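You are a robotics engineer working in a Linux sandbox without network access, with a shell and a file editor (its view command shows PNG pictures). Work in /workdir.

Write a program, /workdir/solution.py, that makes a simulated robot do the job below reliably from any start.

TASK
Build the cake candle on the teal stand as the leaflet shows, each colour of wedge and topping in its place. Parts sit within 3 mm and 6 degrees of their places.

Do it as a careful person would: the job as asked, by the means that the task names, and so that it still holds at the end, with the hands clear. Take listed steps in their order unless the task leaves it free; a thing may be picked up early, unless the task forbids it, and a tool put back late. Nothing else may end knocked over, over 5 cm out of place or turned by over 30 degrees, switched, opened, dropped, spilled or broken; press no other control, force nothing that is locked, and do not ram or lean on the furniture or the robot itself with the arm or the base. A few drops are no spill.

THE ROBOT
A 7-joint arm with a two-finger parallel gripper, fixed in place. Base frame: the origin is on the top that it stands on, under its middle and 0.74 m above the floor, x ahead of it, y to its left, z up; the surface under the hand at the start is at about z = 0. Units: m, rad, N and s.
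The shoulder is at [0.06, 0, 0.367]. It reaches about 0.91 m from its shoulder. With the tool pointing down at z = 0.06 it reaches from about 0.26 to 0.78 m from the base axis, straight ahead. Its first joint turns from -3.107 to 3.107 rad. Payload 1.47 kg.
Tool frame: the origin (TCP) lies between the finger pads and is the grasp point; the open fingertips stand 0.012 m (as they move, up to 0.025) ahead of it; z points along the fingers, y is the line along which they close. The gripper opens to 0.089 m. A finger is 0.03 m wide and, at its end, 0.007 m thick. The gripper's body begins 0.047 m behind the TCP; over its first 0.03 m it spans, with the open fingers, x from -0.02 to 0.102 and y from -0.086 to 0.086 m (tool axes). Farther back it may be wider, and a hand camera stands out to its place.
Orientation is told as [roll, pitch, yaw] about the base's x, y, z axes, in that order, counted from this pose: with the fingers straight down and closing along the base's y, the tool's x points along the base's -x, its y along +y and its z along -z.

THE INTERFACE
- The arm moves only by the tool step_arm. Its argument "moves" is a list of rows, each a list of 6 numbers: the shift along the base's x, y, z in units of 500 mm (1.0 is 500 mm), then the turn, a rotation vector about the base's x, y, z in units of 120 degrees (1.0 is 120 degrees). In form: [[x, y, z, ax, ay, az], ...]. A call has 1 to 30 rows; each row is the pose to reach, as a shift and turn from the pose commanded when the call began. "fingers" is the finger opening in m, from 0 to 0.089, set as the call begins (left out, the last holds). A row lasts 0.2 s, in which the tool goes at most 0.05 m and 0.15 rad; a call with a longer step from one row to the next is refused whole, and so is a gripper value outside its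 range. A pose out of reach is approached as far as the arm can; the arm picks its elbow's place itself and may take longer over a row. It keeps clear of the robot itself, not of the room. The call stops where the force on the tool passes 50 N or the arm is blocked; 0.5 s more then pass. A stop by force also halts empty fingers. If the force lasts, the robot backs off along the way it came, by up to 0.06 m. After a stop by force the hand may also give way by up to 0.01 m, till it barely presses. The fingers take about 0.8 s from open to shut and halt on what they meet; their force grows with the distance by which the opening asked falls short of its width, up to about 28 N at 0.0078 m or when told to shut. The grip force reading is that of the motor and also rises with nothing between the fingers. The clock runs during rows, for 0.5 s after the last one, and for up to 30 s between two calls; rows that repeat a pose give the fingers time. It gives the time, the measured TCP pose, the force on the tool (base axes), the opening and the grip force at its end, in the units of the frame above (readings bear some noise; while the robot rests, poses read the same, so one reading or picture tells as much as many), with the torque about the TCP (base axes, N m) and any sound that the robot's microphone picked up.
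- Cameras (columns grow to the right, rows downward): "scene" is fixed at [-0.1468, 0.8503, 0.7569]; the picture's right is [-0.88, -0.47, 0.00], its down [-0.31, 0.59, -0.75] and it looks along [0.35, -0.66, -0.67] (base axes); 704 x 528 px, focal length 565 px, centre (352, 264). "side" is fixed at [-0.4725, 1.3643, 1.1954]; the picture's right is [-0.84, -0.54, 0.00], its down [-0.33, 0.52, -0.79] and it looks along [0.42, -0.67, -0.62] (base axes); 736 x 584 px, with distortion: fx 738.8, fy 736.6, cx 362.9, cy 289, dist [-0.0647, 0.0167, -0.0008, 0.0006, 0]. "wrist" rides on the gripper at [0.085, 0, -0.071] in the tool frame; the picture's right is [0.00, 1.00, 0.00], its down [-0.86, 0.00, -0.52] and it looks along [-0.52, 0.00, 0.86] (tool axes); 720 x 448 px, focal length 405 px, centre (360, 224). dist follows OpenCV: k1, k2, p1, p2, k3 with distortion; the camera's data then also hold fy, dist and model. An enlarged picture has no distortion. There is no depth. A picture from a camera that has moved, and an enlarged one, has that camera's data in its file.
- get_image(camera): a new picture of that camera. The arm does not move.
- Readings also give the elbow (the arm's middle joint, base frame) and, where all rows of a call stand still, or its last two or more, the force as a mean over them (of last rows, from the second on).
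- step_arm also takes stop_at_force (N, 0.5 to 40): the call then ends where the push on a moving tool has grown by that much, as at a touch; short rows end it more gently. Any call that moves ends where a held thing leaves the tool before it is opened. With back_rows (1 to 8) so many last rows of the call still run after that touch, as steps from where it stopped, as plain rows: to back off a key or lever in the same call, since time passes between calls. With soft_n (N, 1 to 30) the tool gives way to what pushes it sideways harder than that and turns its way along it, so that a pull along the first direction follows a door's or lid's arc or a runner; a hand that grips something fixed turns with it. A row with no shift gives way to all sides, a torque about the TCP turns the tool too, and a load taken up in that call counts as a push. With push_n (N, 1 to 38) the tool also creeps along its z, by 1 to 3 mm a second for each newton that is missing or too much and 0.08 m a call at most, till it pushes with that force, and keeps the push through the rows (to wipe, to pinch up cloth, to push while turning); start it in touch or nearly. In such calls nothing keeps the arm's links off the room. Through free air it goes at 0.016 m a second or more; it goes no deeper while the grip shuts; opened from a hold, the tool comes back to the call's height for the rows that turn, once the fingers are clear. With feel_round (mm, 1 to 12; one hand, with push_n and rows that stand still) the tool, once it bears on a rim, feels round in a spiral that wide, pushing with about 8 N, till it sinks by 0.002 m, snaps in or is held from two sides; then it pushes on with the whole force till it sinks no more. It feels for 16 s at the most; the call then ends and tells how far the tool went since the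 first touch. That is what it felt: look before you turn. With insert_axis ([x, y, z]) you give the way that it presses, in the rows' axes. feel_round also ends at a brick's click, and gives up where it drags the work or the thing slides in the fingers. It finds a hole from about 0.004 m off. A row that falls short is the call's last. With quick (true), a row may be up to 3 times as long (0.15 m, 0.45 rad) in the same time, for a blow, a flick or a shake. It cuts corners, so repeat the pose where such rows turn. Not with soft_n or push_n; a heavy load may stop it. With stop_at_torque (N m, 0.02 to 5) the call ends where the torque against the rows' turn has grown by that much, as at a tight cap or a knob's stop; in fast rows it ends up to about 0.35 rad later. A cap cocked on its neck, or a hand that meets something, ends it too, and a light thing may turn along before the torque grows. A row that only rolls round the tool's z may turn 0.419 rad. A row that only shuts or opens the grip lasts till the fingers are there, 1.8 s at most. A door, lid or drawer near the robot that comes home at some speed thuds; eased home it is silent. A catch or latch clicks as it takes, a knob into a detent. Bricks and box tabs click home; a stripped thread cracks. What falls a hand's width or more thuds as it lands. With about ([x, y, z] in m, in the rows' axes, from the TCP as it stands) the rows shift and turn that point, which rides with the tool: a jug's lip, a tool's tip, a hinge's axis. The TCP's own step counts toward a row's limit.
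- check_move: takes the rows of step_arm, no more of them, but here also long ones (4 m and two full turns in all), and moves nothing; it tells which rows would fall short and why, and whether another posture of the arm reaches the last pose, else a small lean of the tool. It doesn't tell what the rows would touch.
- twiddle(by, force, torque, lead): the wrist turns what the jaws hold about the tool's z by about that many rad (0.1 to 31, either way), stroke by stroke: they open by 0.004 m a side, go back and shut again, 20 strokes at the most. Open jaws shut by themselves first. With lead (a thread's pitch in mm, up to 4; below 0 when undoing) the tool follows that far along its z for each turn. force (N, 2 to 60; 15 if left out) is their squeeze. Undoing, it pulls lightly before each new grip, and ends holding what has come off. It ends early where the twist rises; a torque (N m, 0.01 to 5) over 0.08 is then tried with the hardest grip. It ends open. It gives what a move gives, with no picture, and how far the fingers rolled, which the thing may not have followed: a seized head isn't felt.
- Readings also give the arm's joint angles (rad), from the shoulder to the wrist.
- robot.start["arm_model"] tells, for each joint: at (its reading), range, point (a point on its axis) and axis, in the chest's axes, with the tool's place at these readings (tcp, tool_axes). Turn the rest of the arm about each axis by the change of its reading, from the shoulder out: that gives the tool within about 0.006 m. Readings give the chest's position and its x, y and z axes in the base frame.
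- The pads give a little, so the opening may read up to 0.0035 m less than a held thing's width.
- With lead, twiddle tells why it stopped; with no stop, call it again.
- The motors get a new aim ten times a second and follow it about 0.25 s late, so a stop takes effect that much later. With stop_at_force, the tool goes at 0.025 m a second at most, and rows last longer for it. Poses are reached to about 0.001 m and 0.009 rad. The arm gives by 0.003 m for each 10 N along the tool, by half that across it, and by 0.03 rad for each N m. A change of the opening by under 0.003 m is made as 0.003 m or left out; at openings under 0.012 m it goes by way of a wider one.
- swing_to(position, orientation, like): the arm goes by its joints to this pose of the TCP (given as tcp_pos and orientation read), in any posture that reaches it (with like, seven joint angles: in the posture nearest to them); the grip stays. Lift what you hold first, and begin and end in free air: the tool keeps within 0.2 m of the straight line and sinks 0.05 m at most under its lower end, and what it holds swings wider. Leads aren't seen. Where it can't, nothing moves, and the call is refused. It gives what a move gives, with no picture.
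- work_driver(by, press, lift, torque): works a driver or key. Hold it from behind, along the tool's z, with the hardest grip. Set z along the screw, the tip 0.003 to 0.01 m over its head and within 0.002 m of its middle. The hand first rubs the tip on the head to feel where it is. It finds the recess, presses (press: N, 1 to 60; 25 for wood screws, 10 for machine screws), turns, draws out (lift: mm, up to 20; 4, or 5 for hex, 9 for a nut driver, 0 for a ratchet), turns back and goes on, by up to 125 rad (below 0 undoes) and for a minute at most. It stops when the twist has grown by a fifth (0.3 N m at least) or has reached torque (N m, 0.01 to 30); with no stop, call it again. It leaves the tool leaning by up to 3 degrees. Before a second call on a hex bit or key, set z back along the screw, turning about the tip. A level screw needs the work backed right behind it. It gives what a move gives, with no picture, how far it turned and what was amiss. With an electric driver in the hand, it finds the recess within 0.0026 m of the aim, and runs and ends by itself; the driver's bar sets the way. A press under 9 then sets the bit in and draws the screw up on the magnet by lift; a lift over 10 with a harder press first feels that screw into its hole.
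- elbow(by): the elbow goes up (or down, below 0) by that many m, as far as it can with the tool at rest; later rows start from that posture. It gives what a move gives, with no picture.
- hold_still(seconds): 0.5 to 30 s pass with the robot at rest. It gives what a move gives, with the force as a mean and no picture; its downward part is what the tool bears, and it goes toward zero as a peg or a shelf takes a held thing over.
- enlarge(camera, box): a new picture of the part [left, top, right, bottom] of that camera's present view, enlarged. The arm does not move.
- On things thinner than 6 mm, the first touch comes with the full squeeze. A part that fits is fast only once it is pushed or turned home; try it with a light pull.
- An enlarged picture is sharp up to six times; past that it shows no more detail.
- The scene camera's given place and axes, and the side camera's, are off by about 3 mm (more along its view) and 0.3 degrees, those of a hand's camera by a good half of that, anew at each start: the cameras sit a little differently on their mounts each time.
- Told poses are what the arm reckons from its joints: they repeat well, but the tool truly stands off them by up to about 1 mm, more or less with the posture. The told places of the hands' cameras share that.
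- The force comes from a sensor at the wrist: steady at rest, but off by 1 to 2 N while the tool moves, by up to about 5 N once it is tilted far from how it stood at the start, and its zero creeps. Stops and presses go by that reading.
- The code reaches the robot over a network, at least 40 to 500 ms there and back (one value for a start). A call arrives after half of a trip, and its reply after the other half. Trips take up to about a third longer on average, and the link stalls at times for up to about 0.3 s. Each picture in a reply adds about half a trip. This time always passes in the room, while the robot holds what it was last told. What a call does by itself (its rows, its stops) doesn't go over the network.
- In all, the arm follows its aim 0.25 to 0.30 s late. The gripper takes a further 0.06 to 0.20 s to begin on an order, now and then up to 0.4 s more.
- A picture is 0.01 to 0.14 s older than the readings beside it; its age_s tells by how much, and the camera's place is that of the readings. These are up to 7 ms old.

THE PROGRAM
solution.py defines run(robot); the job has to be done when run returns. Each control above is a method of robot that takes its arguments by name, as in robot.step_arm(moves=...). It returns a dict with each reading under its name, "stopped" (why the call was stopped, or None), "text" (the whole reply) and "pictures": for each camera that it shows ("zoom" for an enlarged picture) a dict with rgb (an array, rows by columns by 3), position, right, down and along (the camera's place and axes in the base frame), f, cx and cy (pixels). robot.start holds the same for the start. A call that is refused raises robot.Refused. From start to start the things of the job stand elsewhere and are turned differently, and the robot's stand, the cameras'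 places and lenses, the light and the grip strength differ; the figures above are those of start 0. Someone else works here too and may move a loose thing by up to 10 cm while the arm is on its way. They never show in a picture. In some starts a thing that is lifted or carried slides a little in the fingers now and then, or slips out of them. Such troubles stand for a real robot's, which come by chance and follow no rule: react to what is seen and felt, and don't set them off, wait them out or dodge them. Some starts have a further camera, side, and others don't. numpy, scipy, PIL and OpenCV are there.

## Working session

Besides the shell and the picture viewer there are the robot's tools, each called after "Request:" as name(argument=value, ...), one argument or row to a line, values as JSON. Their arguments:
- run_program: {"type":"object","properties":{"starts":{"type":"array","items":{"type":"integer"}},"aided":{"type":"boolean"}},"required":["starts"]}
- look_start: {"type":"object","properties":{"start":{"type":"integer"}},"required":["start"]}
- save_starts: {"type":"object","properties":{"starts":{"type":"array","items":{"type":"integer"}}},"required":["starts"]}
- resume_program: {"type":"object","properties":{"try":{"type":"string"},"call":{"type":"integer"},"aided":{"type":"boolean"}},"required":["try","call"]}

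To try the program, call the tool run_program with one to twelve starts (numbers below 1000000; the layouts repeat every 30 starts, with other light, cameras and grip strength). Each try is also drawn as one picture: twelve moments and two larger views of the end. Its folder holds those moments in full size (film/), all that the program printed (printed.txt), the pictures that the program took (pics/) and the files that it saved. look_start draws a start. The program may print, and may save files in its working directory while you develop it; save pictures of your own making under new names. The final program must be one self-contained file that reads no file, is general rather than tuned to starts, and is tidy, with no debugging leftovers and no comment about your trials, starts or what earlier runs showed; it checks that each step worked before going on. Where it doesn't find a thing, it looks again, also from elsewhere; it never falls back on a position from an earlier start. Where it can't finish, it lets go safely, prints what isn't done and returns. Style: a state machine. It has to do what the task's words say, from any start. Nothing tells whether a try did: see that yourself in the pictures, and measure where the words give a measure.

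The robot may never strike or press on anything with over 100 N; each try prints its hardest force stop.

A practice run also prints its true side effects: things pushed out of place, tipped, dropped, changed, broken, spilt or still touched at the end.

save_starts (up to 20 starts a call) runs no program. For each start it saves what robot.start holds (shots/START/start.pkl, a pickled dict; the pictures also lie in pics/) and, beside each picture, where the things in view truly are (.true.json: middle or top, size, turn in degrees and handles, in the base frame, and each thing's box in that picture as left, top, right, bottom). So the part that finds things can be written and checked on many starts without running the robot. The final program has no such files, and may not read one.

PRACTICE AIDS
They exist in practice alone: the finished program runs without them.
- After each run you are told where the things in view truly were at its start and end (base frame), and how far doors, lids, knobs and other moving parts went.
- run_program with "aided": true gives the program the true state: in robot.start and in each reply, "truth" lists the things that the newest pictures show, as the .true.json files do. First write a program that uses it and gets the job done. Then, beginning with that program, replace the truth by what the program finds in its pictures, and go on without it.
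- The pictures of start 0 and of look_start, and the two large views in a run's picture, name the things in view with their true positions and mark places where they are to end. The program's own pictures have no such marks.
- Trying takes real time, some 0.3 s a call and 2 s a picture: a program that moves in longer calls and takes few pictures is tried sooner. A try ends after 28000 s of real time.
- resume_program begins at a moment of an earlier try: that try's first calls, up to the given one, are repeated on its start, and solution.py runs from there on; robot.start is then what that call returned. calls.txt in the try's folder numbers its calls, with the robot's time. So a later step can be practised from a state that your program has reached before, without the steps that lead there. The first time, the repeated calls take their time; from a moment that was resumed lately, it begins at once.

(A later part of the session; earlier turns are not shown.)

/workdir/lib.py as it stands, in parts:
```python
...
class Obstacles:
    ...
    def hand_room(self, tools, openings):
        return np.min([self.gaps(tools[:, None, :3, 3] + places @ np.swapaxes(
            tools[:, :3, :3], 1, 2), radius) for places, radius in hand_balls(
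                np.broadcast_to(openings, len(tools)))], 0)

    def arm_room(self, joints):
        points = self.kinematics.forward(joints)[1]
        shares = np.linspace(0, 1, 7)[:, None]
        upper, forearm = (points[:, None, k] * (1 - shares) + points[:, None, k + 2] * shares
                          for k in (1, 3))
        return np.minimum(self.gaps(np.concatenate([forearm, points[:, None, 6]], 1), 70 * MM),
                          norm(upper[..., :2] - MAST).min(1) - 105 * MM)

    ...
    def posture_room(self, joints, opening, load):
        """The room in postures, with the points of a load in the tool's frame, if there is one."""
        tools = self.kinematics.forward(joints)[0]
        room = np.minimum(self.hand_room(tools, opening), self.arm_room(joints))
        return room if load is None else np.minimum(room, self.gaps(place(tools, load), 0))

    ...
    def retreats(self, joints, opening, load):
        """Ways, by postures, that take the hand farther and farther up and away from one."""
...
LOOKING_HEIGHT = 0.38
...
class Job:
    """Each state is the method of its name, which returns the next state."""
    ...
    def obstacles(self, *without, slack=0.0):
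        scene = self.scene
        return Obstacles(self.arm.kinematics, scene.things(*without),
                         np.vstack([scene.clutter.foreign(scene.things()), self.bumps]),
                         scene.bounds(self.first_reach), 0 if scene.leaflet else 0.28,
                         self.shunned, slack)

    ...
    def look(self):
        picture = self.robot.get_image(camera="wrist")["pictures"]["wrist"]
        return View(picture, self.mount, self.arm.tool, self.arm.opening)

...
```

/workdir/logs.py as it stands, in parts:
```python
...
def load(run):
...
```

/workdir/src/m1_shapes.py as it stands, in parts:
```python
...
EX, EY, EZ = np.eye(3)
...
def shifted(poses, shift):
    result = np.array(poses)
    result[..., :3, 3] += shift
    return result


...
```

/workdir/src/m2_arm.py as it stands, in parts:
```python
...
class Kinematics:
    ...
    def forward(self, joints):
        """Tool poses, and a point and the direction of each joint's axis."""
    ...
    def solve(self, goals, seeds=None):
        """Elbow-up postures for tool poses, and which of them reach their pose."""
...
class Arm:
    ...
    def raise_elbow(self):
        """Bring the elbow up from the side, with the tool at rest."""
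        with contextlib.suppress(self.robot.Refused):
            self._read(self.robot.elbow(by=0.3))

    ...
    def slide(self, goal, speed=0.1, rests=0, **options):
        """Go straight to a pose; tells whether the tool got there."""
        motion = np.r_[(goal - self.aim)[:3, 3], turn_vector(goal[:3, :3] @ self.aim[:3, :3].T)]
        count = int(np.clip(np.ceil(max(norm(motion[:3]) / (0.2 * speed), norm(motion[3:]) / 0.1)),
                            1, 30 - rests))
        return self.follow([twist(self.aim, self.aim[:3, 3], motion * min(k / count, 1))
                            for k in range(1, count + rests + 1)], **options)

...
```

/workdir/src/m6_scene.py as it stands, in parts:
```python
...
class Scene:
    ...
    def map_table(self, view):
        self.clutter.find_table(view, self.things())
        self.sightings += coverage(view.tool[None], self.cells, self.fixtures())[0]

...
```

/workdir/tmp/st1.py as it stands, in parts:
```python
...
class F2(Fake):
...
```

```bash
cd /workdir && cat src/m5_plan.py
```

```text
# ---------------------------------------------------------------- keeping clear

MAST = np.array([-0.1, 0.17])
ROOMY = 15 * MM
TIGHTEST = 0.3 * MM
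RAISED_POSTURE = np.array([0, -0.25, 0, 2.05, 0, 1.35, 0])

# Balls that fill one finger, from the middle of its tip's inner edge, and the hand's body,
# from the TCP: places in millimetres and a radius.  The body's have a margin built in.
FINGER_BALLS = (
    (np.vstack([grid(span(12, 4), [3.7], [-4.3, -8]),
                grid([-12, 12], [3.7], np.arange(-12, -37, -4))]), 3.7),
    (grid([-3, 3], [7.3], np.arange(-15, -40, -6)), 6.5))
BODY_BALLS = (
    (np.vstack([grid([4], [-30, -10, 10, 30], [-69]), [(92, 0, -82), (62, 0, -100)],
                grid([-36], [-12, 12], [-96])]), 25),
    (grid([0], [-17, 17], [-100, -125, -150]), 41),
    (grid([0], [0], [-175, -205, -235]), 55))


def hand_balls(openings):
    """Groups of balls that fill the hand at each opening, in the tool's frame."""
    openings = np.asarray(openings, float)[:, None, None]
    pad = openings / 2 * EY + fingertip(openings) * EZ
    knuckle = (42 * MM + 0.36 * openings) * EY - (38 * MM + 0.08 * openings) * EZ
    heel = pad + 9 * MM * EY - 42 * MM * EZ
    links = np.concatenate([heel, (2 * heel + knuckle) / 3, (heel + 2 * knuckle) / 3, knuckle,
                            knuckle - 16 * MM * EZ, knuckle - 32 * MM * EZ], 1)
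    one_side = [(pad + places * MM, radius * MM) for places, radius in FINGER_BALLS]
    groups = [(np.concatenate([places, places * (1, -1, 1)], 1), radius)
              for places, radius in one_side + [(links, 13 * MM)]]
    return groups + [(places * MM, radius * MM) for places, radius in BODY_BALLS]


class Obstacles:
    """How much room the hand, the arm and a carried part have among the things."""

    def __init__(self, kinematics, things, foreign, sides, floor, shunned, slack):
        """The hand has to stay within the sides of a footprint and over a floor; the things
        count as smaller by the slack."""
        self.kinematics, self.things, self.shunned = kinematics, things, shunned
        self.sides, self.floor, self.slack = sides, floor, slack
        self.tree = KDTree(np.vstack([place(t.frame, t.kind.cloud) for t in things] + [foreign]),
                           balanced_tree=False, compact_nodes=False)

    def gaps(self, centres, radius):
        gaps = self.tree.query(centres, eps=0.02, distance_upper_bound=radius + ROOMY)[0] - radius
        lowest = centres[..., 2].min(-1) - radius - self.floor
        return np.minimum.reduce([gaps.min(-1) + self.slack,
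                                  lowest + np.clip(lowest - MM, -MM, 3 * MM),
                                  -outside(self.sides, centres).max(-1) - radius,
                                  np.full(len(centres), ROOMY)])

    def hand_room(self, tools, openings):
        return np.min([self.gaps(tools[:, None, :3, 3] + places @ np.swapaxes(
            tools[:, :3, :3], 1, 2), radius) for places, radius in hand_balls(
                np.broadcast_to(openings, len(tools)))], 0)

    def arm_room(self, joints):
        points = self.kinematics.forward(joints)[1]
        shares = np.linspace(0, 1, 7)[:, None]
        upper, forearm = (points[:, None, k] * (1 - shares) + points[:, None, k + 2] * shares
                          for k in (1, 3))
        return np.minimum(self.gaps(np.concatenate([forearm, points[:, None, 6]], 1), 70 * MM),
                          norm(upper[..., :2] - MAST).min(1) - 105 * MM)

    def visit(self, tools, ways, openings):
        """Room for going straight from the end of each way to its pose, at the narrow and
        the wide opening there; and the postures at the ways' ends."""
        room = self.hand_room(tools, openings[0])
        for tool in self.shunned:
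            room[(norm(tools[:, :3, 3] - tool[:3, 3]) < 20 * MM)
                 & (np.sum(tools[:, :3, :3] * tool[:3, :3], (1, 2)) > 2.9)] = -1
        joints = np.zeros((len(tools), 7))
        for share in (0, 0.1, 0.25, 0.45, 0.7, 1):
            fit = np.flatnonzero(room > TIGHTEST)
            if not len(fit):
                break
            poses = shifted(tools[fit], share * ways[fit])
            room[fit] = np.minimum(room[fit], self.hand_room(poses, openings[1][fit]))
            if share in (0, 1):
                joints[fit], good = self.kinematics.solve(poses, joints[fit] if share else None)
                room[fit] = np.where(good, np.minimum(room[fit], self.arm_room(joints[fit])), -1)
        return room, joints

    def posture_room(self, joints, opening, load):
        """The room in postures, with the points of a load in the tool's frame, if there is one."""
        tools = self.kinematics.forward(joints)[0]
        room = np.minimum(self.hand_room(tools, opening), self.arm_room(joints))
        return room if load is None else np.minimum(room, self.gaps(place(tools, load), 0))

    def swing_is_clear(self, start, end, opening, load):
        """Whether the arm can go by its joints between two postures."""
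        joints = np.linspace(start, end, int(np.abs(end - start).max() / 0.03) + 5)
        room = self.posture_room(joints, opening, load)
        places = self.kinematics.forward(joints)[0][:, :3, 3]
        needed = np.minimum(room[0] + 0.03 * norm(places - places[0]),
                            room[-1] + 0.03 * norm(places - places[-1])) - 3 * MM
        sinks = places[:, 2].min() < min(places[0, 2], places[-1, 2]) - 0.04
        return not sinks and np.all(room >= np.minimum(needed, 12 * MM))

    def retreats(self, joints, opening, load):
        """Ways, by postures, that take the hand farther and farther up and away from one."""
        tool = self.kinematics.forward(joints[None])[0][0]
        inward = unit(BASE_AXIS - tool[:3, 3] * (1, 1, 0))
        straight = pose(tool[:3, 3] + 0.1 * (EZ + inward), tipped(tool[:3, :3], np.pi))
        stops, good = self.kinematics.solve(np.array([
            shifted(tool, 0.05 * EZ), shifted(tool, 0.12 * EZ), shifted(tool, 0.08 * (EZ + inward)),
            straight]), [joints] * 4)
        firsts = [[]] + [[stop] for stop in stops[good]]
        ways = list(firsts)
        for share in (0.3, 0.6, 1):
            for first in firsts[:1] + firsts[2:]:
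                last = [joints, *first][-1]
                rise = (RAISED_POSTURE - last) * (0, 1, 1, 1, 1, 1, 0)
                ways.append([*first, last + share * rise])
        least = min(self.posture_room(joints[None], opening, load)[0], 12 * MM) - 2 * MM
        return [way for way in ways
                if not way or self.posture_room(np.array(way), opening, load).min() > least]

    def route(self, start, end, opening, load):
        """Postures by which the arm gets to a posture, rising no more than it must."""
        @functools.cache
        def clear(first, second):
            return self.swing_is_clear(np.array(first), np.array(second), opening, load)

        ways = itertools.product(*(enumerate(self.retreats(joints, opening, load))
                                   for joints in (start, end)))
        for (_, out), (_, back) in sorted(ways, key=lambda way: way[0][0] + way[1][0]):
            legs = list(itertools.pairwise([start, *out, *back[::-1], end]))
            if all(clear(tuple(a), tuple(b)) for a, b in legs):
                return [stop for a, b in legs for stop in np.linspace(
                    a, b, int(np.max(np.abs(b - a) / (1.1, 1, 1, 1, 1.6, 1.6, 7))) + 2)[1:]]
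        return None


def crowding(room):
    """The cost of working with so little room."""
    return np.where(room > TIGHTEST, (np.maximum(6 * MM - room, 0) / (3 * MM)) ** 2, np.inf)


def effort(joints, present):
    """The cost of a posture: far to go, leaning back, or near the ends of the wrist's range."""
    return (0.1 * norm(joints - present) + 20 * np.maximum(-joints[:, 1] - 0.55, 0)
            + 0.3 * np.maximum(np.abs(joints[:, 4]) - 1.2, 0)
            + 2 * np.maximum(np.abs(joints[:, 6]) - 2.6, 0))


# ---------------------------------------------------------------- planning a transfer

PICK_HOVER = 65 * MM
RELEASE_GAP = 9 * MM


@dataclass
class Goal:
    """Where a part may rest, in the frame of a base; from how high above it is brought there,
    at what cost, and how far it drops when it is let go."""
    base: Thing
    seat: np.ndarray
    hover: float
    cost: float = 0.0
    drop: float = 0.0

    @property
    def frame(self):
        return shifted(self.base.frame @ self.seat, self.drop * EZ)


@dataclass
class Transfer:
    """How to take a part: the tool's frame in the part's, and the way out from there."""
    grasp: np.ndarray
    width: float
    opening: float
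    way: np.ndarray
    goal: Goal
    cost: float
    slack: float


def level_axes(part):
    """Level directions through half a turn, in a part's frame."""
    return [heading(yaw_of(part.frame) + a) @ part.frame[:3, :3] for a in circle(24)[:12]]


def pinches(part):
    """Where two flat pads hold a part just as it lies: middle and axis in its frame, width
    and cost."""
    kind, up = part.kind, part.frame[2, :3]
    if kind.family == "wedge":
        found = [((0.25, 0, 30), EX, 48, 0), ((0.25, 0, 35.5), EX, 48, 0.7)]
        for side in (1, -1):
            found.append(((2.2, -8 * side, 28), heading(119.5 * side * DEG), 57.4, 1))
        if not part.upright:
            found = [((0.25, 0, 20), EX, 48, 0)] + [
                ((16.1, 0, 20 + off), EY, 65.8, 1 + abs(off) / 20) for off in span(14, 7)] + [
                ((5, 0, 20) + rise * up, EZ, 40, rise / 20) for rise in (0, 10, 20)]
    elif kind.family == "flower":
        found = [((0, 0, 7), heading(a), 35, 0) for a in circle(12)[:6]
                 if abs(heading(a) @ up) < 0.3]
    else:
        height, width = kind.waist or (60 if part.upright else 40, 42)
        axes = level_axes(part) if part.upright else [unit(np.cross(up, EZ))]
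        if kind.name == "blueberry" and not part.upright:
            axes = [turn(a * up) @ axes[0] for a in span(75 * DEG, 15 * DEG)]
        found = [((0, 0, height), axis, width, 2 * abs(axis[2])) for axis in axes]
    return [(np.array(middle) * MM, axis, width * MM, cost)
            for middle, axis, width, cost in found if abs(axis @ up) < 0.55]


def rough_pinches(part):
    """Like pinches, but anywhere that friction holds the part, which may turn a little."""
    points, up = part.kind.cloud, part.frame[2, :3]
    found = []
    for axis in level_axes(part):
        along = points @ axis
        sides = points[along > along.max() - 0.5 * MM], points[along < along.min() + 0.5 * MM]
        first, second = (side.mean(0) for side in sides)
        skew = np.arccos(min(unit(first - second) @ axis, 1))
        middle = (first + second) / 2
        middle += max(min((side @ up).max() for side in sides) - 10 * MM - middle @ up, 0) * up
        if skew < 22 * DEG and np.ptp(along) < 70 * MM:
            found.append((middle, axis, np.ptp(along), (skew / (12 * DEG)) ** 2))
    return found


def grasps(part, rough):
    """Ways to hold a part: tool frames in the part's frame, widths and costs."""
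    depths = {"wedge": [(10, 0), (4.5, 0.6)] + rough * [(-1, 3), (-6, 5)],
              "topping": [(7.5, 0), (6, 0.2), (4.5, 0.9)],
              "candle": [(10, 0)], "flower": [(4, 0)]}[part.kind.family]
    leans = np.array([0, 10, 20, 32, 45, 60] + rough * [5, 15, 26, 38]) * DEG
    options = [(way * lean, across * MM, depth * MM,
                cost + (lean / (30 * DEG)) ** 2 + 0.6 * (across / 6) ** 2)
               for lean in leans for way in ((1, -1) if lean else (1,))
               for across in [0, -5, 5, -10, 10] + rough * [-11.5, 11.5] for depth, cost in depths]
    lean, across, depth, costs = np.array(options).T
    cloud, found = part.kind.cloud, []
    for (middle, line, width, cost), way in itertools.product(
            pinches(part) + (rough_pinches(part) if rough else []), (1, -1)):
        axis = way * line
        down = unit(np.cross(axis, np.cross(axis, part.frame[2, :3])))
        frames = np.tile(np.eye(4), (len(options), 1, 1))
        frames[:, :3, :3] = np.c_[np.cross(axis, down), axis, down] @ turn(lean[:, None] * EY)
        frames[:, :3, 3] = (middle - across[:, None] * frames[:, :3, 0]
                            - (fingertip(width) - depth)[:, None] * frames[:, :3, 2])
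        corners = place(np.linalg.inv(frames), part.kind.corners)
        on_pad = (np.abs(corners[..., 0]) < 16 * MM) & (corners[..., 2] < fingertip(width))
        fits = ~np.any(on_pad & (np.abs(corners[..., 1]) > width / 2 + MM)
                       | (corners[..., 2] < -42 * MM), 1)
        for side in (axis, -axis) if rough else ():
            contacts = place(np.linalg.inv(frames),
                             cloud[(cloud - middle) @ side > width / 2 - 0.8 * MM])
            fits &= np.any((np.abs(contacts[..., 0]) < 10.5 * MM)
                           & (contacts[..., 2] < fingertip(width) - 3 * MM), 1)
        for roll in (0, 9, -9) if rough and not part.kind.waist else (0,):
            rolled = twist(np.eye(4), middle, np.r_[abs(roll) * 0.6 * MM * down,
                                                    roll * DEG * np.cross(axis, down)])
            found.append((rolled @ frames[fits], np.full(fits.sum(), width),
                          costs[fits] + cost + abs(roll) / 4))
    return [np.concatenate(column) for column in zip(*found)] if found else [np.zeros(0)] * 3


def distinct(rows):
    """The first of each group of like rows, and each row's group."""
    _, firsts, groups = np.unique(np.round(rows, 4) + 0.0, axis=0, return_index=True,
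                                  return_inverse=True)
    return firsts, groups.ravel()


def pick_costs(obstacles, part, tools, widths, present, rough):
    """For tool poses on a part: the cost, opening and way out of the best visit."""
    count = len(tools)
    best = (np.full(count, np.inf), np.zeros(count), np.zeros((count, 3)))
    corners = place(part.frame, part.kind.corners)
    overhangs = [t for t in obstacles.things if t.kind.family in ("stand", "robot")
                 and KDTree(t.kind.cloud[::5, :2]).query(
                     place(np.linalg.inv(t.frame), part.middle)[:2])[0] < 0.08]
    exits = [(np.tile(EZ, (count, 1)), 0)]
    if part.level < 3 * MM:
        exits.append((-tools[:, :3, 2], 0.5))
        exits += [(unit(0.5 * EZ + way * np.cross(tools[:, :3, 1], EZ)), 1)
                  for way in (1, -1) if rough]
    for (directions, exit_cost), (gap, gap_cost) in itertools.product(exits, ((16, 0), (7, 1))):
        rows = np.flatnonzero(best[0] > exit_cost + gap_cost + 0.5)
        if not len(rows):
            continue
        ways, openings = PICK_HOVER * directions[rows], widths[rows] + gap * MM
        room, joints = obstacles.visit(tools[rows], ways, (widths[rows], openings))
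        costs = exit_cost + gap_cost + crowding(room) + effort(joints, present)
        firsts, groups = distinct(ways)
        swept = corners + np.multiply.outer(ways[firsts], (0.12, 0.2, 0.3, 0.45, 0.7, 1)
                                            ).swapaxes(1, 2)[:, :, None]
        caught = np.any([t.holds(swept).any((1, 2)) for t in overhangs]
                        + [np.zeros(len(firsts), bool)], 0)
        better = (costs < best[0][rows]) & ~caught[groups]
        for column, values in zip(best, (costs, openings, ways)):
            column[rows[better]] = values[better]
    return best


def set_down_costs(obstacles, tools, hovers, widths, known):
    """The cost of visiting tool poses at goals; `known` keeps the ones worked out so far."""
    keys = [row.tobytes() for row in np.round(
        np.c_[tools[:, :3].reshape(-1, 12), hovers, widths], 4) + 0.0]
    rows = np.array(list({key: k for k, key in enumerate(keys) if key not in known}.values()))
    if len(rows):
        room, joints = obstacles.visit(tools[rows], hovers[rows, None] * EZ,
                                       (widths[rows], widths[rows] + RELEASE_GAP))
        known.update(zip([keys[k] for k in rows], crowding(room) + effort(joints, joints)))
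    return np.array([known[key] for key in keys])


def lean_costs(frames, goals):
    """For each grasp and goal: the goal's cost and that of the tool's lean there."""
    ups = np.array([goal.frame[2, :3] for goal in goals])
    leans = np.arccos(np.clip(-frames[:, :3, 2] @ ups.T, -1, 1))
    return np.where(leans < 88 * DEG, (leans / (45 * DEG)) ** 2 + [g.cost for g in goals], np.inf)


def best_goal(obstacles, grasp, width, goals):
    """The cheapest goal for a part that is already held, or None."""
    costs = lean_costs(grasp[None], goals)[0] + set_down_costs(
        obstacles, np.array([goal.frame for goal in goals]) @ grasp,
        np.array([goal.hover for goal in goals]), np.full(len(goals), width), {})
    return goals[costs.argmin()] if np.isfinite(costs).any() else None


def plan_transfer(obstacles, part, goals, present, rough=False):
    """The cheapest way to take a part and set it down at one of the goals, or None."""
    frames, widths, costs = grasps(part, rough)
    if not len(frames) or not goals:
        return None
    goal_frames = np.array([goal.frame for goal in goals])
    hovers = np.array([goal.hover for goal in goals])
    floors = costs[:, None] + lean_costs(frames, goals)
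    order = np.argsort(floors.min(1), kind="stable")[:np.isfinite(floors.min(1)).sum()]
    best, least, known = None, np.inf, {}
    for batch, rows in enumerate(order[chunk] for chunk in chunks(len(order), 120)):
        if (1 if batch < 8 else 1.5) * floors[rows[0]].min() + 0.8 > least:
            break
        picks, *visits = pick_costs(obstacles, part, part.frame @ frames[rows], widths[rows],
                                    present, rough)
        sums = floors[rows] + picks[:, None]
        pairs = np.argsort(sums, None)[:min(np.isfinite(sums).sum(), 3000)]
        for chunk in chunks(len(pairs), 300):
            pick, goal = np.unravel_index(pairs[chunk], sums.shape)
            if sums[pick[0], goal[0]] + 0.3 > least:
                break
            totals = sums[pick, goal] + set_down_costs(
                obstacles, goal_frames[goal] @ frames[rows[pick]], hovers[goal],
                widths[rows[pick]], known)
            k = totals.argmin()
            if totals[k] < least:
                least = totals[k]
                best = Transfer(frames[rows[pick[k]]], widths[rows[pick[k]]],
                                *(column[pick[k]] for column in visits), goals[goal[k]], least,
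                                obstacles.slack)
    return best


def camera_tools(targets, directions, distance, rolls=12):
    """Tool poses that show each target above the fingers, from each direction."""
    tools = []
    for target, direction in itertools.product(targets, directions):
        across = unit(np.cross(direction, EX + 0.01 * EY))
        camera = pose(target + distance * direction,
                      np.c_[across, np.cross(across, direction), -direction])
        tools += [camera @ pose(rotation=turn(roll * EZ) @ turn(-7 * DEG * EX))
                  for roll in circle(rolls)]
    return np.array(tools) @ np.linalg.inv(CAMERA)


def coverage(tools, points, things):
    """For each tool pose and point: how well its camera shows the point, from 0 to 1."""
    cameras = tools @ CAMERA
    right, down, depth = np.moveaxis(place(np.linalg.inv(cameras), points), -1, 0)
    firsts, groups = distinct(cameras[:, :3, 3])
    hidden = np.array([screened(eye, things, points) for eye in cameras[firsts, :3, 3]])
    inside = (np.abs(right) < 0.8 * depth) & (down > -0.5 * depth) & (down < 0.35 * depth)
    return (inside & ~hidden[groups]) / (1 + (np.hypot(depth, right) / 0.7) ** 6)


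def leaning(lean, bearings):
    """Directions that lean so far from straight up."""
    return [np.cos(lean) * EZ + np.sin(lean) * heading(b) for b in bearings]
```

```bash
cd /workdir && cat src/m7_job.py
```

```text
# ---------------------------------------------------------------- the state machine

class State(enum.Enum):
    SURVEY = enum.auto()     # find the stand, the leaflet and the parts
    ALIGN = enum.auto()      # measure the rack, and where the stand is and how it is turned
    CHOOSE = enum.auto()     # pick the next part and plan its transfer
    INSPECT = enum.auto()    # look at it from another side to tell how it lies
    SEARCH = enum.auto()     # look for a part that is missing
    APPROACH = enum.auto()   # go over the part and look at it again
    GRIP = enum.auto()       # take it and lift it
    CARRY = enum.auto()      # bring it over its goal, measure both
    DIVERT = enum.auto()     # find another goal for a part that can't be set down at its own
    SET_DOWN = enum.auto()   # lower it till it touches
    RELEASE = enum.auto()    # let go and rise
    CHECK = enum.auto()      # see where it has ended
    REVIEW = enum.auto()     # look over the finished cake
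    RETIRE = enum.auto()     # take the hand away and report
    DONE = enum.auto()


MOST_CHOICES = 300
MOST_TRIES = 12
MOST_LOOKS = 4
MOST_SEARCHES = 36
VIEWS_PER_SWEEP = 7
MOST_ALIGNMENTS = 8
LOOKING_HEIGHT = 0.38
TOUCH = 4.0
EASY_TRANSFER = 11.0
# How far above its goal a part may touch and still go home when it is let go, and the
# shifts that are tried in turn where it touches higher.
SEATING = {"wedge": 1.8 * MM, "candle": 2.5 * MM, "topping": 5.5 * MM, "flower": 4.5 * MM}
BLOCKED = 15 * MM       # a part that touches this high has met something that lies in its way
RETRIES = [np.zeros(3)] + [(1.3 + 0.2 * k) * MM * heading(2.4 * k) for k in range(6)]


class Job:
    """Each state is the method of its name, which returns the next state."""

    def __init__(self, robot):
        self.robot = robot
        self.arm = Arm(robot)
        self.scene = Scene()
        self.mount = np.eye(4)
        self.shunned = []       # tool poses that the arm failed to reach
        self.bumps = np.zeros((0, 3))       # where the hand has met something unseen
        self.first_reach = np.vstack([place(self.arm.tool, places.reshape(-1, 3))
                                      for places, _ in hand_balls([FULLY_OPEN])])
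        self.choices = self.searches = self.sweeps = self.alignments = 0
        self.slot = None        # the slot that the present transfer fills, if it fills one
        self.part = None
        self.transfer = None
        self.held = None        # the part's frame in the tool's, while it is held
        self.origin = None      # the goal that puts it back where it was taken
        self.landings = self.diversions = 0
        self.aligned = self.reviewed = False

    def run(self):
        state = State.SURVEY
        while state is not State.DONE:
            D("--", state.name)  #D
            state = getattr(self, state.name.lower())()

    # -- moving and looking

    def obstacles(self, *without, slack=0.0):
        scene = self.scene
        return Obstacles(self.arm.kinematics, scene.things(*without),
                         np.vstack([scene.clutter.foreign(scene.things()), self.bumps]),
                         scene.bounds(self.first_reach), 0 if scene.leaflet else 0.28,
                         self.shunned, slack)

    def travel(self, goal, replans=3):
        """Go round the obstacles to a tool pose; tells whether the tool got there."""
        arm, carrying = self.arm, self.held is not None
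        joints, good = arm.kinematics.solve(goal[None])
        load = place(self.held, self.part.kind.cloud[::6]) if carrying else None
        route = good[0] and self.obstacles(self.part if carrying else None).route(
            arm.joints, joints[0], arm.opening, load)
        if not route:
            D("no route", good)  #D
            return False
        stops = [*arm.kinematics.forward(np.array(route))[0][:-1], goal]
        for stop, posture in zip(stops, route):
            before, joints = arm.aim, arm.joints
            if not arm.swing(stop, posture):
                if arm.bumped:
                    ahead = shifted(arm.tool, 0.02 * unit((stop - before)[:3, 3]))
                    self.bumps = np.vstack([self.bumps, place(ahead, BODY_BALLS[0][0] * MM),
                                            ahead[:3, 3]])
                    arm.swing(before, joints)
                return False
            if stop is not goal and np.abs(arm.joints - posture).max() > 0.3:
                D("replan", arm.joints, posture)  #D
                return replans > 0 and self.travel(goal, replans - 1)
        return True

    def look(self):
        picture = self.robot.get_image(camera="wrist")["pictures"]["wrist"]
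        return View(picture, self.mount, self.arm.tool, self.arm.opening)

    def look_from(self, tools, costs):
        """A view from the cheapest of the tool poses that the arm can get to, or None."""
        obstacles = self.obstacles()
        joints, good = self.arm.kinematics.solve(tools)
        room = np.minimum(obstacles.hand_room(tools, self.arm.opening), obstacles.arm_room(joints))
        usable = np.flatnonzero(good & (room > 12 * MM) & np.isfinite(costs))
        for k in usable[np.argsort((costs + effort(joints, self.arm.joints))[usable])][:8]:
            if self.travel(tools[k]):
                return self.look()
        return None

    def look_over(self, centre, directions, distance):
        """A view of as much as may be of the table that has been seen least round a centre."""
        scene = self.scene
        wanted = np.exp(-(norm(scene.cells - centre) / 0.55) ** 4) * 0.3 ** scene.sightings
        if scene.leaflet:
            ahead = place(np.linalg.inv(scene.leaflet.frame), scene.cells)[:, 1]
            wanted *= ahead < WALL_BEHIND_LEAFLET
        wanted *= ~screened(centre + 5 * EZ, scene.fixtures(), scene.cells) + 0.0
        targets = np.unique(np.round(scene.cells[np.argsort(-wanted)[:300]] / 0.12), axis=0) * 0.12
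        tools = camera_tools(targets, directions, distance, 8)
        tools = tools[norm((tools[:, :3, 3] - centre)[:, :2]) < 0.55]
        gains = coverage(tools, scene.cells, scene.fixtures()) @ wanted
        return self.look_from(tools, 6 - 6 * gains / max(gains.max(), 1e-9))

    def look_round(self):
        """A view after a turn of the hand where it is, for when it has nowhere to go."""
        arm = self.arm
        arm.slide(arm.aim @ flat_pose(0, 0, 0, np.copysign(70 * DEG, -arm.joints[6])))
        return self.look()

    def look_at(self, thing, distance, lean, avoid=()):
        """A view of a thing from about so far aslant, and not from the given places."""
        directions = [EZ] + [direction for slant in (15, 30, 42, 54)
                             for direction in leaning(slant * DEG, circle(12))]
        tools = camera_tools([thing.middle], directions, distance)
        rays = unit((tools @ CAMERA)[:, :3, 3] - thing.middle)
        costs = ((np.arccos(np.minimum(rays[:, 2], 1)) - lean) / (20 * DEG)) ** 2
        if not thing.upright:
            costs += 4 * (rays @ thing.frame[:3, 2]) ** 2
        for eye in avoid:
            costs += 3 * np.maximum(rays @ unit(eye - thing.middle), 0) ** 3
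        shown = coverage(tools, place(thing.frame, thing.kind.corners[::3]),
                         self.scene.things(thing, *self.scene.seated()))
        return self.look_from(tools, costs + 6 * (1 - shown.mean(1)))

    def holding(self):
        return not self.arm.emptied and abs(self.arm.opening - self.transfer.width) < 4.5 * MM

    def hover(self):
        """The tool's pose over the part that it is to take."""
        return shifted(self.part.frame @ self.transfer.grasp, self.transfer.way)

    def landing(self):
        """The tool's pose that puts the held part at its goal."""
        return self.transfer.goal.frame @ np.linalg.inv(self.held)

    def room(self, tool, way, opening, slack=0.0):
        """How much room there is for the hand to come down a way to a pose and go back."""
        return self.obstacles(self.part, slack=slack).visit(
            tool[None], way[None], np.array([[self.transfer.width], [opening]]))[0][0]

    def plan(self, slot):
        """Plan the part's next transfer: to the slot if that is easy, else to where it stands
        straighter or has more room.  For a part that has defied several plans, the margins
        round the other things shrink."""
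        scene, part = self.scene, self.part
        planner = functools.partial(plan_transfer, self.obstacles(part), part,
                                    present=self.arm.joints)
        direct = staged = None
        if not part.kind.tumbled(part.frame):
            direct = planner(scene.slot_goals(slot))
        if not direct or direct.cost > EASY_TRANSFER:
            staged = planner(scene.righting_goals(part))
        if not direct and not staged and part is not slot.part:
            slack = max(part.tries // 3 - 1, 0) * 2 * MM
            staged = plan_transfer(self.obstacles(part, slack=slack), part,
                                   scene.table_goals(part, part.kind.settled(part.frame[:3, :3])),
                                   self.arm.joints, rough=True)
        self.slot, self.transfer = (None, staged) if staged else (slot, direct)
        D("plan", part, scene.slots.index(slot), direct, staged)  #D

    def lose_part(self):
        """The part has left the fingers."""
        print("The", self.part.kind.name, "slipped out of the fingers.")
        D("SLIP", self.part)  #D
        self.part.frame = shifted(self.arm.tool, -self.arm.tool[2, 3] * EZ) @ self.held
        self.part.fallen, self.held = True, None
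        self.scene.forget(self.part)
        return State.SEARCH

    # -- the states

    def survey(self):
        scene, arm = self.scene, self.arm
        arm.slide(shifted(arm.aim, max(LOOKING_HEIGHT - arm.aim[2, 3], 0) * EZ))
        arm.raise_elbow()
        start, views, gauges = arm.aim[:3, 3] * (1, 1, 0), [self.look()], []
        scene.map_table(views[0])
        while len(views) < (7 if scene.leaflet else 16):
            view = self.look_over(scene.stand.middle if scene.stand else start,
                                  [EZ] + leaning(20 * DEG, circle(6)), 0.52) or self.look_round()
            views.append(view)
            if not gauges:
                for opening in (0.048, 0.02):
                    arm.fingers(opening)
                    gauges.append(self.look())
                arm.fingers(FULLY_OPEN)
            self.mount = calibrate(views + gauges)
            scene.find_fixtures(views)
            scene.map_table(view)
            D("survey", view.eye, scene.stand, scene.leaflet)  #D
        if not scene.leaflet:
            print("The stand and the leaflet were not found.")
            return State.RETIRE
        scene.discover(views)
        scene.carve(views)
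        return State.ALIGN

    def align(self):
        scene = self.scene
        self.alignments += 1
        view = scene.rack and self.look_at(scene.rack, 0.36, 0)
        if view:
            scene.rack = find_rack([view], scene.things(scene.rack)) or scene.rack
            scene.observe(view)
            D("rack", scene.rack)  #D
        eyes = []
        for distance in (0.3, 0.42, 0.5) if self.alignments <= MOST_ALIGNMENTS else ():
            view = self.look_at(scene.stand, distance, 25 * DEG * bool(scene.seated()), eyes)
            if view and scene.refind_stand(view):
                scene.observe(view)
                self.aligned = True
                return State.CHOOSE
            eyes += [view.eye] if view else []
        print("The stand could not be measured.")
        return State.RETIRE

    def choose(self):
        scene = self.scene
        self.choices += 1
        if not self.aligned:
            return State.ALIGN
        scene.settle()
        slots = [s for s in scene.slots if not s.done and (s.tries < MOST_TRIES or not s.part)]
        if not slots or self.choices > MOST_CHOICES:
            return State.RETIRE if self.reviewed else State.REVIEW
        step = min(slot.step for slot in slots)
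        pairs = [(slot, part) for slot in slots if slot.step == step
                 for part in ([slot.part] if slot.part else scene.loose(slot.kind))]
        if not pairs or any(part.fallen or scene.on_cake(part) for part in scene.sought()):
            return State.SEARCH
        slot, part = min(pairs, key=lambda pair: (
            pair[1].tries // 3 - 2 * scene.on_cake(pair[1]), pair[1].upright))
        self.part = part
        if not part.sure and part.looks < MOST_LOOKS:
            return State.INSPECT
        self.plan(slot)
        (slot if slot.part else part).tries += 1 if self.transfer else 3
        doubtful = not self.transfer and part.looks >= MOST_LOOKS and not part.close_views()
        if doubtful or part.tries > MOST_TRIES:
            scene.forget(part)
            return State.SEARCH
        return State.APPROACH if self.transfer else State.INSPECT

    def inspect(self):
        part = self.part
        part.looks += 1
        self.arm.fingers(FULLY_OPEN)
        view = self.look_at(part, 0.18, (35 if part.upright else 50) * DEG,
                            [view.eye for view in part.close_views() or part.views[:1]])
        if view:
            self.scene.relocate(part, view)
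            self.scene.observe(view)
        return State.CHOOSE

    def search(self):
        scene = self.scene
        self.searches += 1
        if self.searches > MOST_SEARCHES:
            return State.RETIRE
        self.arm.fingers(FULLY_OPEN)
        lost = next(iter(scene.sought()), None)
        if lost:
            view = self.look_at(lost, 0.3, 20 * DEG * lost.looks, [v.eye for v in lost.views])
            lost.looks += 1
            lost.views += [view] if view else []
        else:
            if self.sweeps % VIEWS_PER_SWEEP == 0:
                scene.sightings[:] = 0
            if self.sweeps == 2 * VIEWS_PER_SWEEP:
                scene.mistakes.clear()
            slant = (20, 40)[self.sweeps // VIEWS_PER_SWEEP % 2] * DEG
            self.sweeps += 1
            view = self.look_over(scene.stand.middle, [EZ] + leaning(slant, circle(6)), 0.4)
        if view:
            scene.observe(view)
        return State.CHOOSE

    def approach(self):
        scene, part, transfer = self.scene, self.part, self.transfer
        self.arm.fingers(transfer.opening)
        if not self.travel(self.hover()):
            self.shunned.append(part.frame @ transfer.grasp)
            return State.CHOOSE
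        view = self.look()
        scene.relocate(part, view)
        scene.observe(view)
        if part not in scene.parts or not part.sure and part.looks < MOST_LOOKS:
            return State.CHOOSE
        near = (norm((self.hover() - self.arm.aim)[:3, 3]) < 10 * MM
                and angle_between(self.hover(), self.arm.aim) < 12 * DEG)
        room = self.room(part.frame @ transfer.grasp, transfer.way, transfer.opening,
                         transfer.slack)
        D("near", near, "room", room / MM)  #D
        return State.GRIP if near and room > -0.2 * MM else State.CHOOSE

    def grip(self):
        arm, part, transfer = self.arm, self.part, self.transfer
        tool = part.frame @ transfer.grasp
        arm.slide(self.hover())
        part.views, part.looks = [], 0
        short = arm.lower(tool, transfer.way, TOUCH + 1)
        if short > 2 * MM:
            D("TOUCHED", short / MM)  #D
            self.shunned.append(tool)
            arm.slide(shifted(arm.aim, transfer.way))
            return State.CHOOSE
        arm.fingers(0)
        if arm.emptied:     # a part that turns between the closing fingers reads as lost
            arm.fingers(0)
        D("grip", arm.opening / MM, transfer.width / MM, (arm.tool - tool)[:3, 3] / MM)  #D
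        if transfer.goal.base is self.scene.robot and arm.opening > 0.65 * transfer.width:
            transfer.width = min(arm.opening, transfer.width)
        if not self.holding():
            arm.fingers(max(transfer.opening, arm.opening + RELEASE_GAP))
            arm.slide(shifted(arm.aim, transfer.way))
            return State.CHOOSE
        if part.fallen:     # it may have been what stood in the way
            self.shunned.clear()
        self.scene.unseat(part)
        self.held = np.linalg.inv(arm.tool) @ part.frame
        self.held[1, 3] = np.linalg.inv(transfer.grasp)[1, 3]
        self.origin = Goal(self.scene.robot, part.frame, transfer.goal.hover, 12)
        self.landings = self.diversions = self.searches = self.sweeps = 0
        self.reviewed = part.fallen = False
        arm.slide(shifted(arm.aim, transfer.way))
        return State.CARRY

    def carry(self):
        scene, part, goal = self.scene, self.part, self.transfer.goal
        arrived = self.holding() and self.travel(shifted(self.landing(), goal.hover * EZ))
        if not self.holding():
            return self.lose_part()
        if not arrived:
            self.shunned.append(self.landing())
            return State.DIVERT
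        view = self.look()
        part.frame = view.tool @ self.held
        before = np.linalg.inv(view.tool) @ part.frame  #D
        quality = fit_held(part, view)
        D("held", round(quality, 2), part, (np.linalg.inv(view.tool) @ part.frame - before)[:3, 3] / MM, angle_between(view.tool @ before, part.frame) / DEG)  #D
        if quality > 0.3:
            self.held = np.linalg.inv(view.tool) @ part.frame
        scene.observe(view, part)
        if not scene.fit_base(goal.base, view):
            self.slot, self.aligned = None, False
            return State.DIVERT
        room = self.room(self.landing(), goal.hover * EZ, self.transfer.width + RELEASE_GAP)
        D("room", room / MM)  #D
        return State.SET_DOWN if room > -1.5 * MM or self.diversions > 2 else State.DIVERT

    def divert(self):
        scene, part, transfer = self.scene, self.part, self.transfer
        self.diversions += 1
        self.landings = 0
        part.frame = self.arm.tool @ self.held
        goals = scene.table_goals(part, part.kind.settled(part.frame[:3, :3]), 6) + [self.origin]
        if self.slot and self.diversions < 2:
            goals += scene.slot_goals(self.slot)
        goal = self.diversions < 6 and best_goal(
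            self.obstacles(part), np.linalg.inv(self.held), transfer.width, goals)
        D("divert", goal and goal.frame[:3, 3])  #D
        if not goal or goal.base is scene.robot:
            self.slot = None
        if goal:
            transfer.goal = goal
            return State.CARRY
        print("There is no way to a place for the", part.kind.name, "- it is put straight down.")
        below = shifted(part.frame, -part.level * EZ)
        transfer.goal = Goal(scene.robot, below, transfer.goal.hover)
        self.arm.lower(self.landing(), EZ, TOUCH, 2 * MM)
        return State.RELEASE

    def set_down(self):
        arm, goal = self.arm, self.transfer.goal
        landing = shifted(self.landing(), RETRIES[self.landings])
        above = shifted(landing, goal.hover * EZ)
        arm.slide(above)
        short = np.inf
        if self.holding():
            short = arm.lower(landing, EZ, TOUCH, 0 if goal.drop else 1.5 * MM)
        D("short", short / MM, (arm.tool - landing)[:3, 3] / MM)  #D
        if not self.holding():
            return self.lose_part()
        self.landings += 1
        leeway = BLOCKED if goal.base is self.scene.robot else SEATING[self.part.kind.family]
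        if short + goal.drop < leeway + (self.landings > 3) * 1.5 * MM:
            return State.RELEASE
        arm.slide(above, 0.05)
        if self.landings < (len(RETRIES) if short < BLOCKED else 2):
            return State.CARRY
        self.shunned.append(landing)
        self.diversions += 1
        return State.DIVERT

    def release(self):
        arm, part, goal = self.arm, self.part, self.transfer.goal
        part.frame = goal.base.frame @ goal.seat
        self.held = None
        if self.slot:
            self.slot.fills += 1
        arm.fingers(self.transfer.width + RELEASE_GAP)
        arm.slide(shifted(arm.aim, goal.hover * EZ), 0.06)
        return State.CHECK

    def check(self):
        scene, part = self.scene, self.part
        if self.slot:
            view = self.look_at(part, 0.21, (30 if part.kind.waist else 15) * DEG,
                                [scene.stand.middle + 0.11 * EZ])
        else:
            view = self.look()
        if not view:
            return State.CHOOSE
        if self.slot:
            self.aligned = scene.review(view)
        scene.relocate(part, view)
        scene.settle()
        scene.observe(view)
        return State.CHOOSE

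    def review(self):
        eyes = []
        for _ in range(2):
            view = self.look_at(self.scene.stand, 0.26, 25 * DEG, eyes)
            if view:
                self.aligned &= self.scene.review(view)
                eyes.append(view.eye)
        self.reviewed = True
        return State.CHOOSE

    def retire(self):
        if self.scene.stand:
            self.look_at(self.scene.stand, 0.35, 0)
        for slot in self.scene.slots:
            if not slot.done:
                print(f"Not done: a {slot.kind.name} of step {slot.step} is not in its place.")
        if all(slot.done for slot in self.scene.slots):
            print("The cake is built.")
        return State.DONE


def run(robot):
    Job(robot).run()
```

```bash
cd /workdir && grep -n "def bounds" -A32 src/m6_scene.py; cat > tmp/st2.py <<'EOF'
import sys,glob; sys.path.insert(0,'/workdir/tmp')
from st0 import *
exec(open('/workdir/tmp/st1.py').read().split('out=[]')[0].split('lib.D=lambda *a:None')[1])
lib.D=lambda *a:None
start=pickle.load(open('shots/9037/start.pkl','rb'))
print(np.round(start['joint angles'],2), start['tcp_pos'], start['elbow'])
fk=F2(start,start['pictures']['wrist']); job=Job(fk)
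arm=job.arm
arm.slide(shifted(arm.aim, max(LOOKING_HEIGHT - arm.aim[2, 3], 0) * EZ)); arm.raise_elbow()
print(np.round(arm.joints,2), np.round(arm.kinematics.limits,2).tolist())
v=job.look(); job.scene.map_table(v)
ob=job.obstacles(); K=arm.kinematics
print('sides',np.round(ob.sides,2) if not isinstance(ob.sides,tuple) else ob.sides)
J=arm.joints[None]
print('room',ob.posture_room(J,.089,None),ob.hand_room(K.forward(J)[0],.089),ob.arm_room(J)); print(np.round(K.forward(J)[1][0],2))
for w in ob.retreats(arm.joints,.089,None): print([np.round(x,1).tolist() for x in w])
goal=K.forward(J)[0]
j,g=K.solve(goal); print(np.round(j,2),g)
path=np.linspace(arm.joints,j[0],15)
T=K.forward(path)[0]
for p,t,a,b in zip(path,T,ob.hand_room(T,.089),ob.arm_room(path)): print(np.round(p,1),np.round(t[:3,3],2),round(a,3),round(b,3))
EOF
python3 tmp/st2.py
```

```text
121:    def bounds(self, visited):
122-        """The sides within which there is no wall: round the table as far as it has been seen
123-        and where the hand has been, open towards the reader."""
124-        sides = footprint(np.vstack([self.clutter.bare, ROBOT.corners, visited]))
125-        if not self.leaflet:
126-            return sides
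127-        back, foot = self.leaflet.frame[:2, 1], self.leaflet.frame[:2, 3]
128-        return np.vstack([sides[sides[:, :2] @ back > -0.8],
129-                          np.r_[back, -back @ foot - WALL_BEHIND_LEAFLET]])
130-
131-    # -- the slots
132-
133-    def base(self, slot):
134-        return slot.carrier.part if slot.carrier else self.stand
135-
136-    def due(self, slot):
137-        """The frame in which the leaflet shows a slot's part."""
138-        return (self.due(slot.carrier) if slot.carrier else self.stand.frame) @ slot.frame
139-
140-    def misfit(self, slot, part):
141-        """How far a part is shifted and turned from a slot."""
142-        due = part.kind.twin(self.due(slot), part.frame)
143-        return np.array([norm(part.middle - place(due, part.kind.middle)),
144-                         angle_between(due, part.frame)])
145-
146-    def settle(self):
147-        """Work out which part is in which slot, and whether it sits well enough there."""
148-        for slot in self.slots:
149-            fitting = [part for part in self.parts if part.kind is slot.kind and self.base(slot)]
150-            slot.part = next((p for p in fitting if all(self.misfit(slot, p) < NEAR_SLOT)), None)
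151-            if slot.part:
152-                slot.part.frame = slot.kind.twin(slot.part.frame, self.due(slot))
153-            limits = TOLERANCE if slot.done or slot.fills > 2 else WELL_PLACED[slot.kind.family]
[-1.73  1.    1.99  2.35 -0.89  1.43 -2.44] [0.4326, -0.015, 0.297] [0.071, -0.2402, 0.543]
[-2.47  0.44  2.54  2.23 -0.25  1.29 -2.95] [[-3.05, 3.05], [-2.02, 2.06], [-3.05, 3.05], [-0.05, 3.16], [-3.05, 3.05], [-1.66, 3.11], [-3.05, 3.05]]
sides [[-1.    0.   -0.14]
 [-0.22  0.98 -0.24]
 [ 1.   -0.   -0.96]
 [-0.   -1.   -0.13]
 [ 0.14 -0.99 -0.15]
 [ 0.38 -0.92 -0.25]
 [ 0.33 -0.95 -0.22]
 [ 0.48  0.88 -0.67]
 [ 0.    1.   -0.38]
 [ 0.24  0.97 -0.54]]
room [-0.01655577] [-0.01284188] [-0.01655577]
[[ 0.06  0.    0.37]
 [ 0.06  0.    0.37]
 [-0.04 -0.08  0.63]
 [ 0.01 -0.08  0.65]
 [ 0.36 -0.03  0.63]
 [ 0.36 -0.03  0.63]
 [ 0.43 -0.01  0.53]]
[]
[[-0.04 -0.35 -0.    2.24  0.    1.25  3.1 ]] [False]
[-2.5  0.4  2.5  2.2 -0.3  1.3 -2.9] [ 0.43 -0.01  0.38] -0.013 -0.017
[-2.3  0.4  2.4  2.2 -0.2  1.3 -2.5] [ 0.43 -0.01  0.35] 0.002 -0.021
[-2.1  0.3  2.2  2.2 -0.2  1.3 -2.1] [ 0.43 -0.    0.31] 0.005 -0.019
[-2.   0.3  2.   2.2 -0.2  1.3 -1.7] [ 0.42 -0.    0.29] -0.016 -0.011
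[-1.8  0.2  1.8  2.2 -0.2  1.3 -1.2] [ 0.42 -0.    0.27] -0.04 0.001
[-1.6  0.2  1.6  2.2 -0.2  1.3 -0.8] [ 0.41 -0.01  0.25] -0.054 0.001
[-1.4  0.1  1.5  2.2 -0.1  1.3 -0.4] [ 0.41 -0.01  0.25] -0.055 0.001
[-1.3  0.   1.3  2.2 -0.1  1.3  0.1] [ 0.41 -0.02  0.25] -0.053 0.0
[-1.1 -0.   1.1  2.2 -0.1  1.3  0.5] [ 0.41 -0.02  0.25] -0.053 -0.0
[-0.9 -0.1  0.9  2.2 -0.1  1.3  0.9] [ 0.42 -0.02  0.27] -0.044 -0.0
[-0.7 -0.1  0.7  2.2 -0.1  1.3  1.4] [ 0.42 -0.03  0.29] -0.049 0.001
[-0.6 -0.2  0.5  2.2 -0.1  1.3  1.8] [ 0.43 -0.03  0.31] -0.037 0.002
[-0.4 -0.2  0.4  2.2 -0.   1.3  2.2] [ 0.43 -0.02  0.33] -0.013 0.003
[-0.2 -0.3  0.2  2.2 -0.   1.3  2.7] [ 0.43 -0.02  0.36] -0.018 0.003
[-0.  -0.4 -0.   2.2  0.   1.3  3.1] [ 0.43 -0.01  0.38] -0.013 0.0
```

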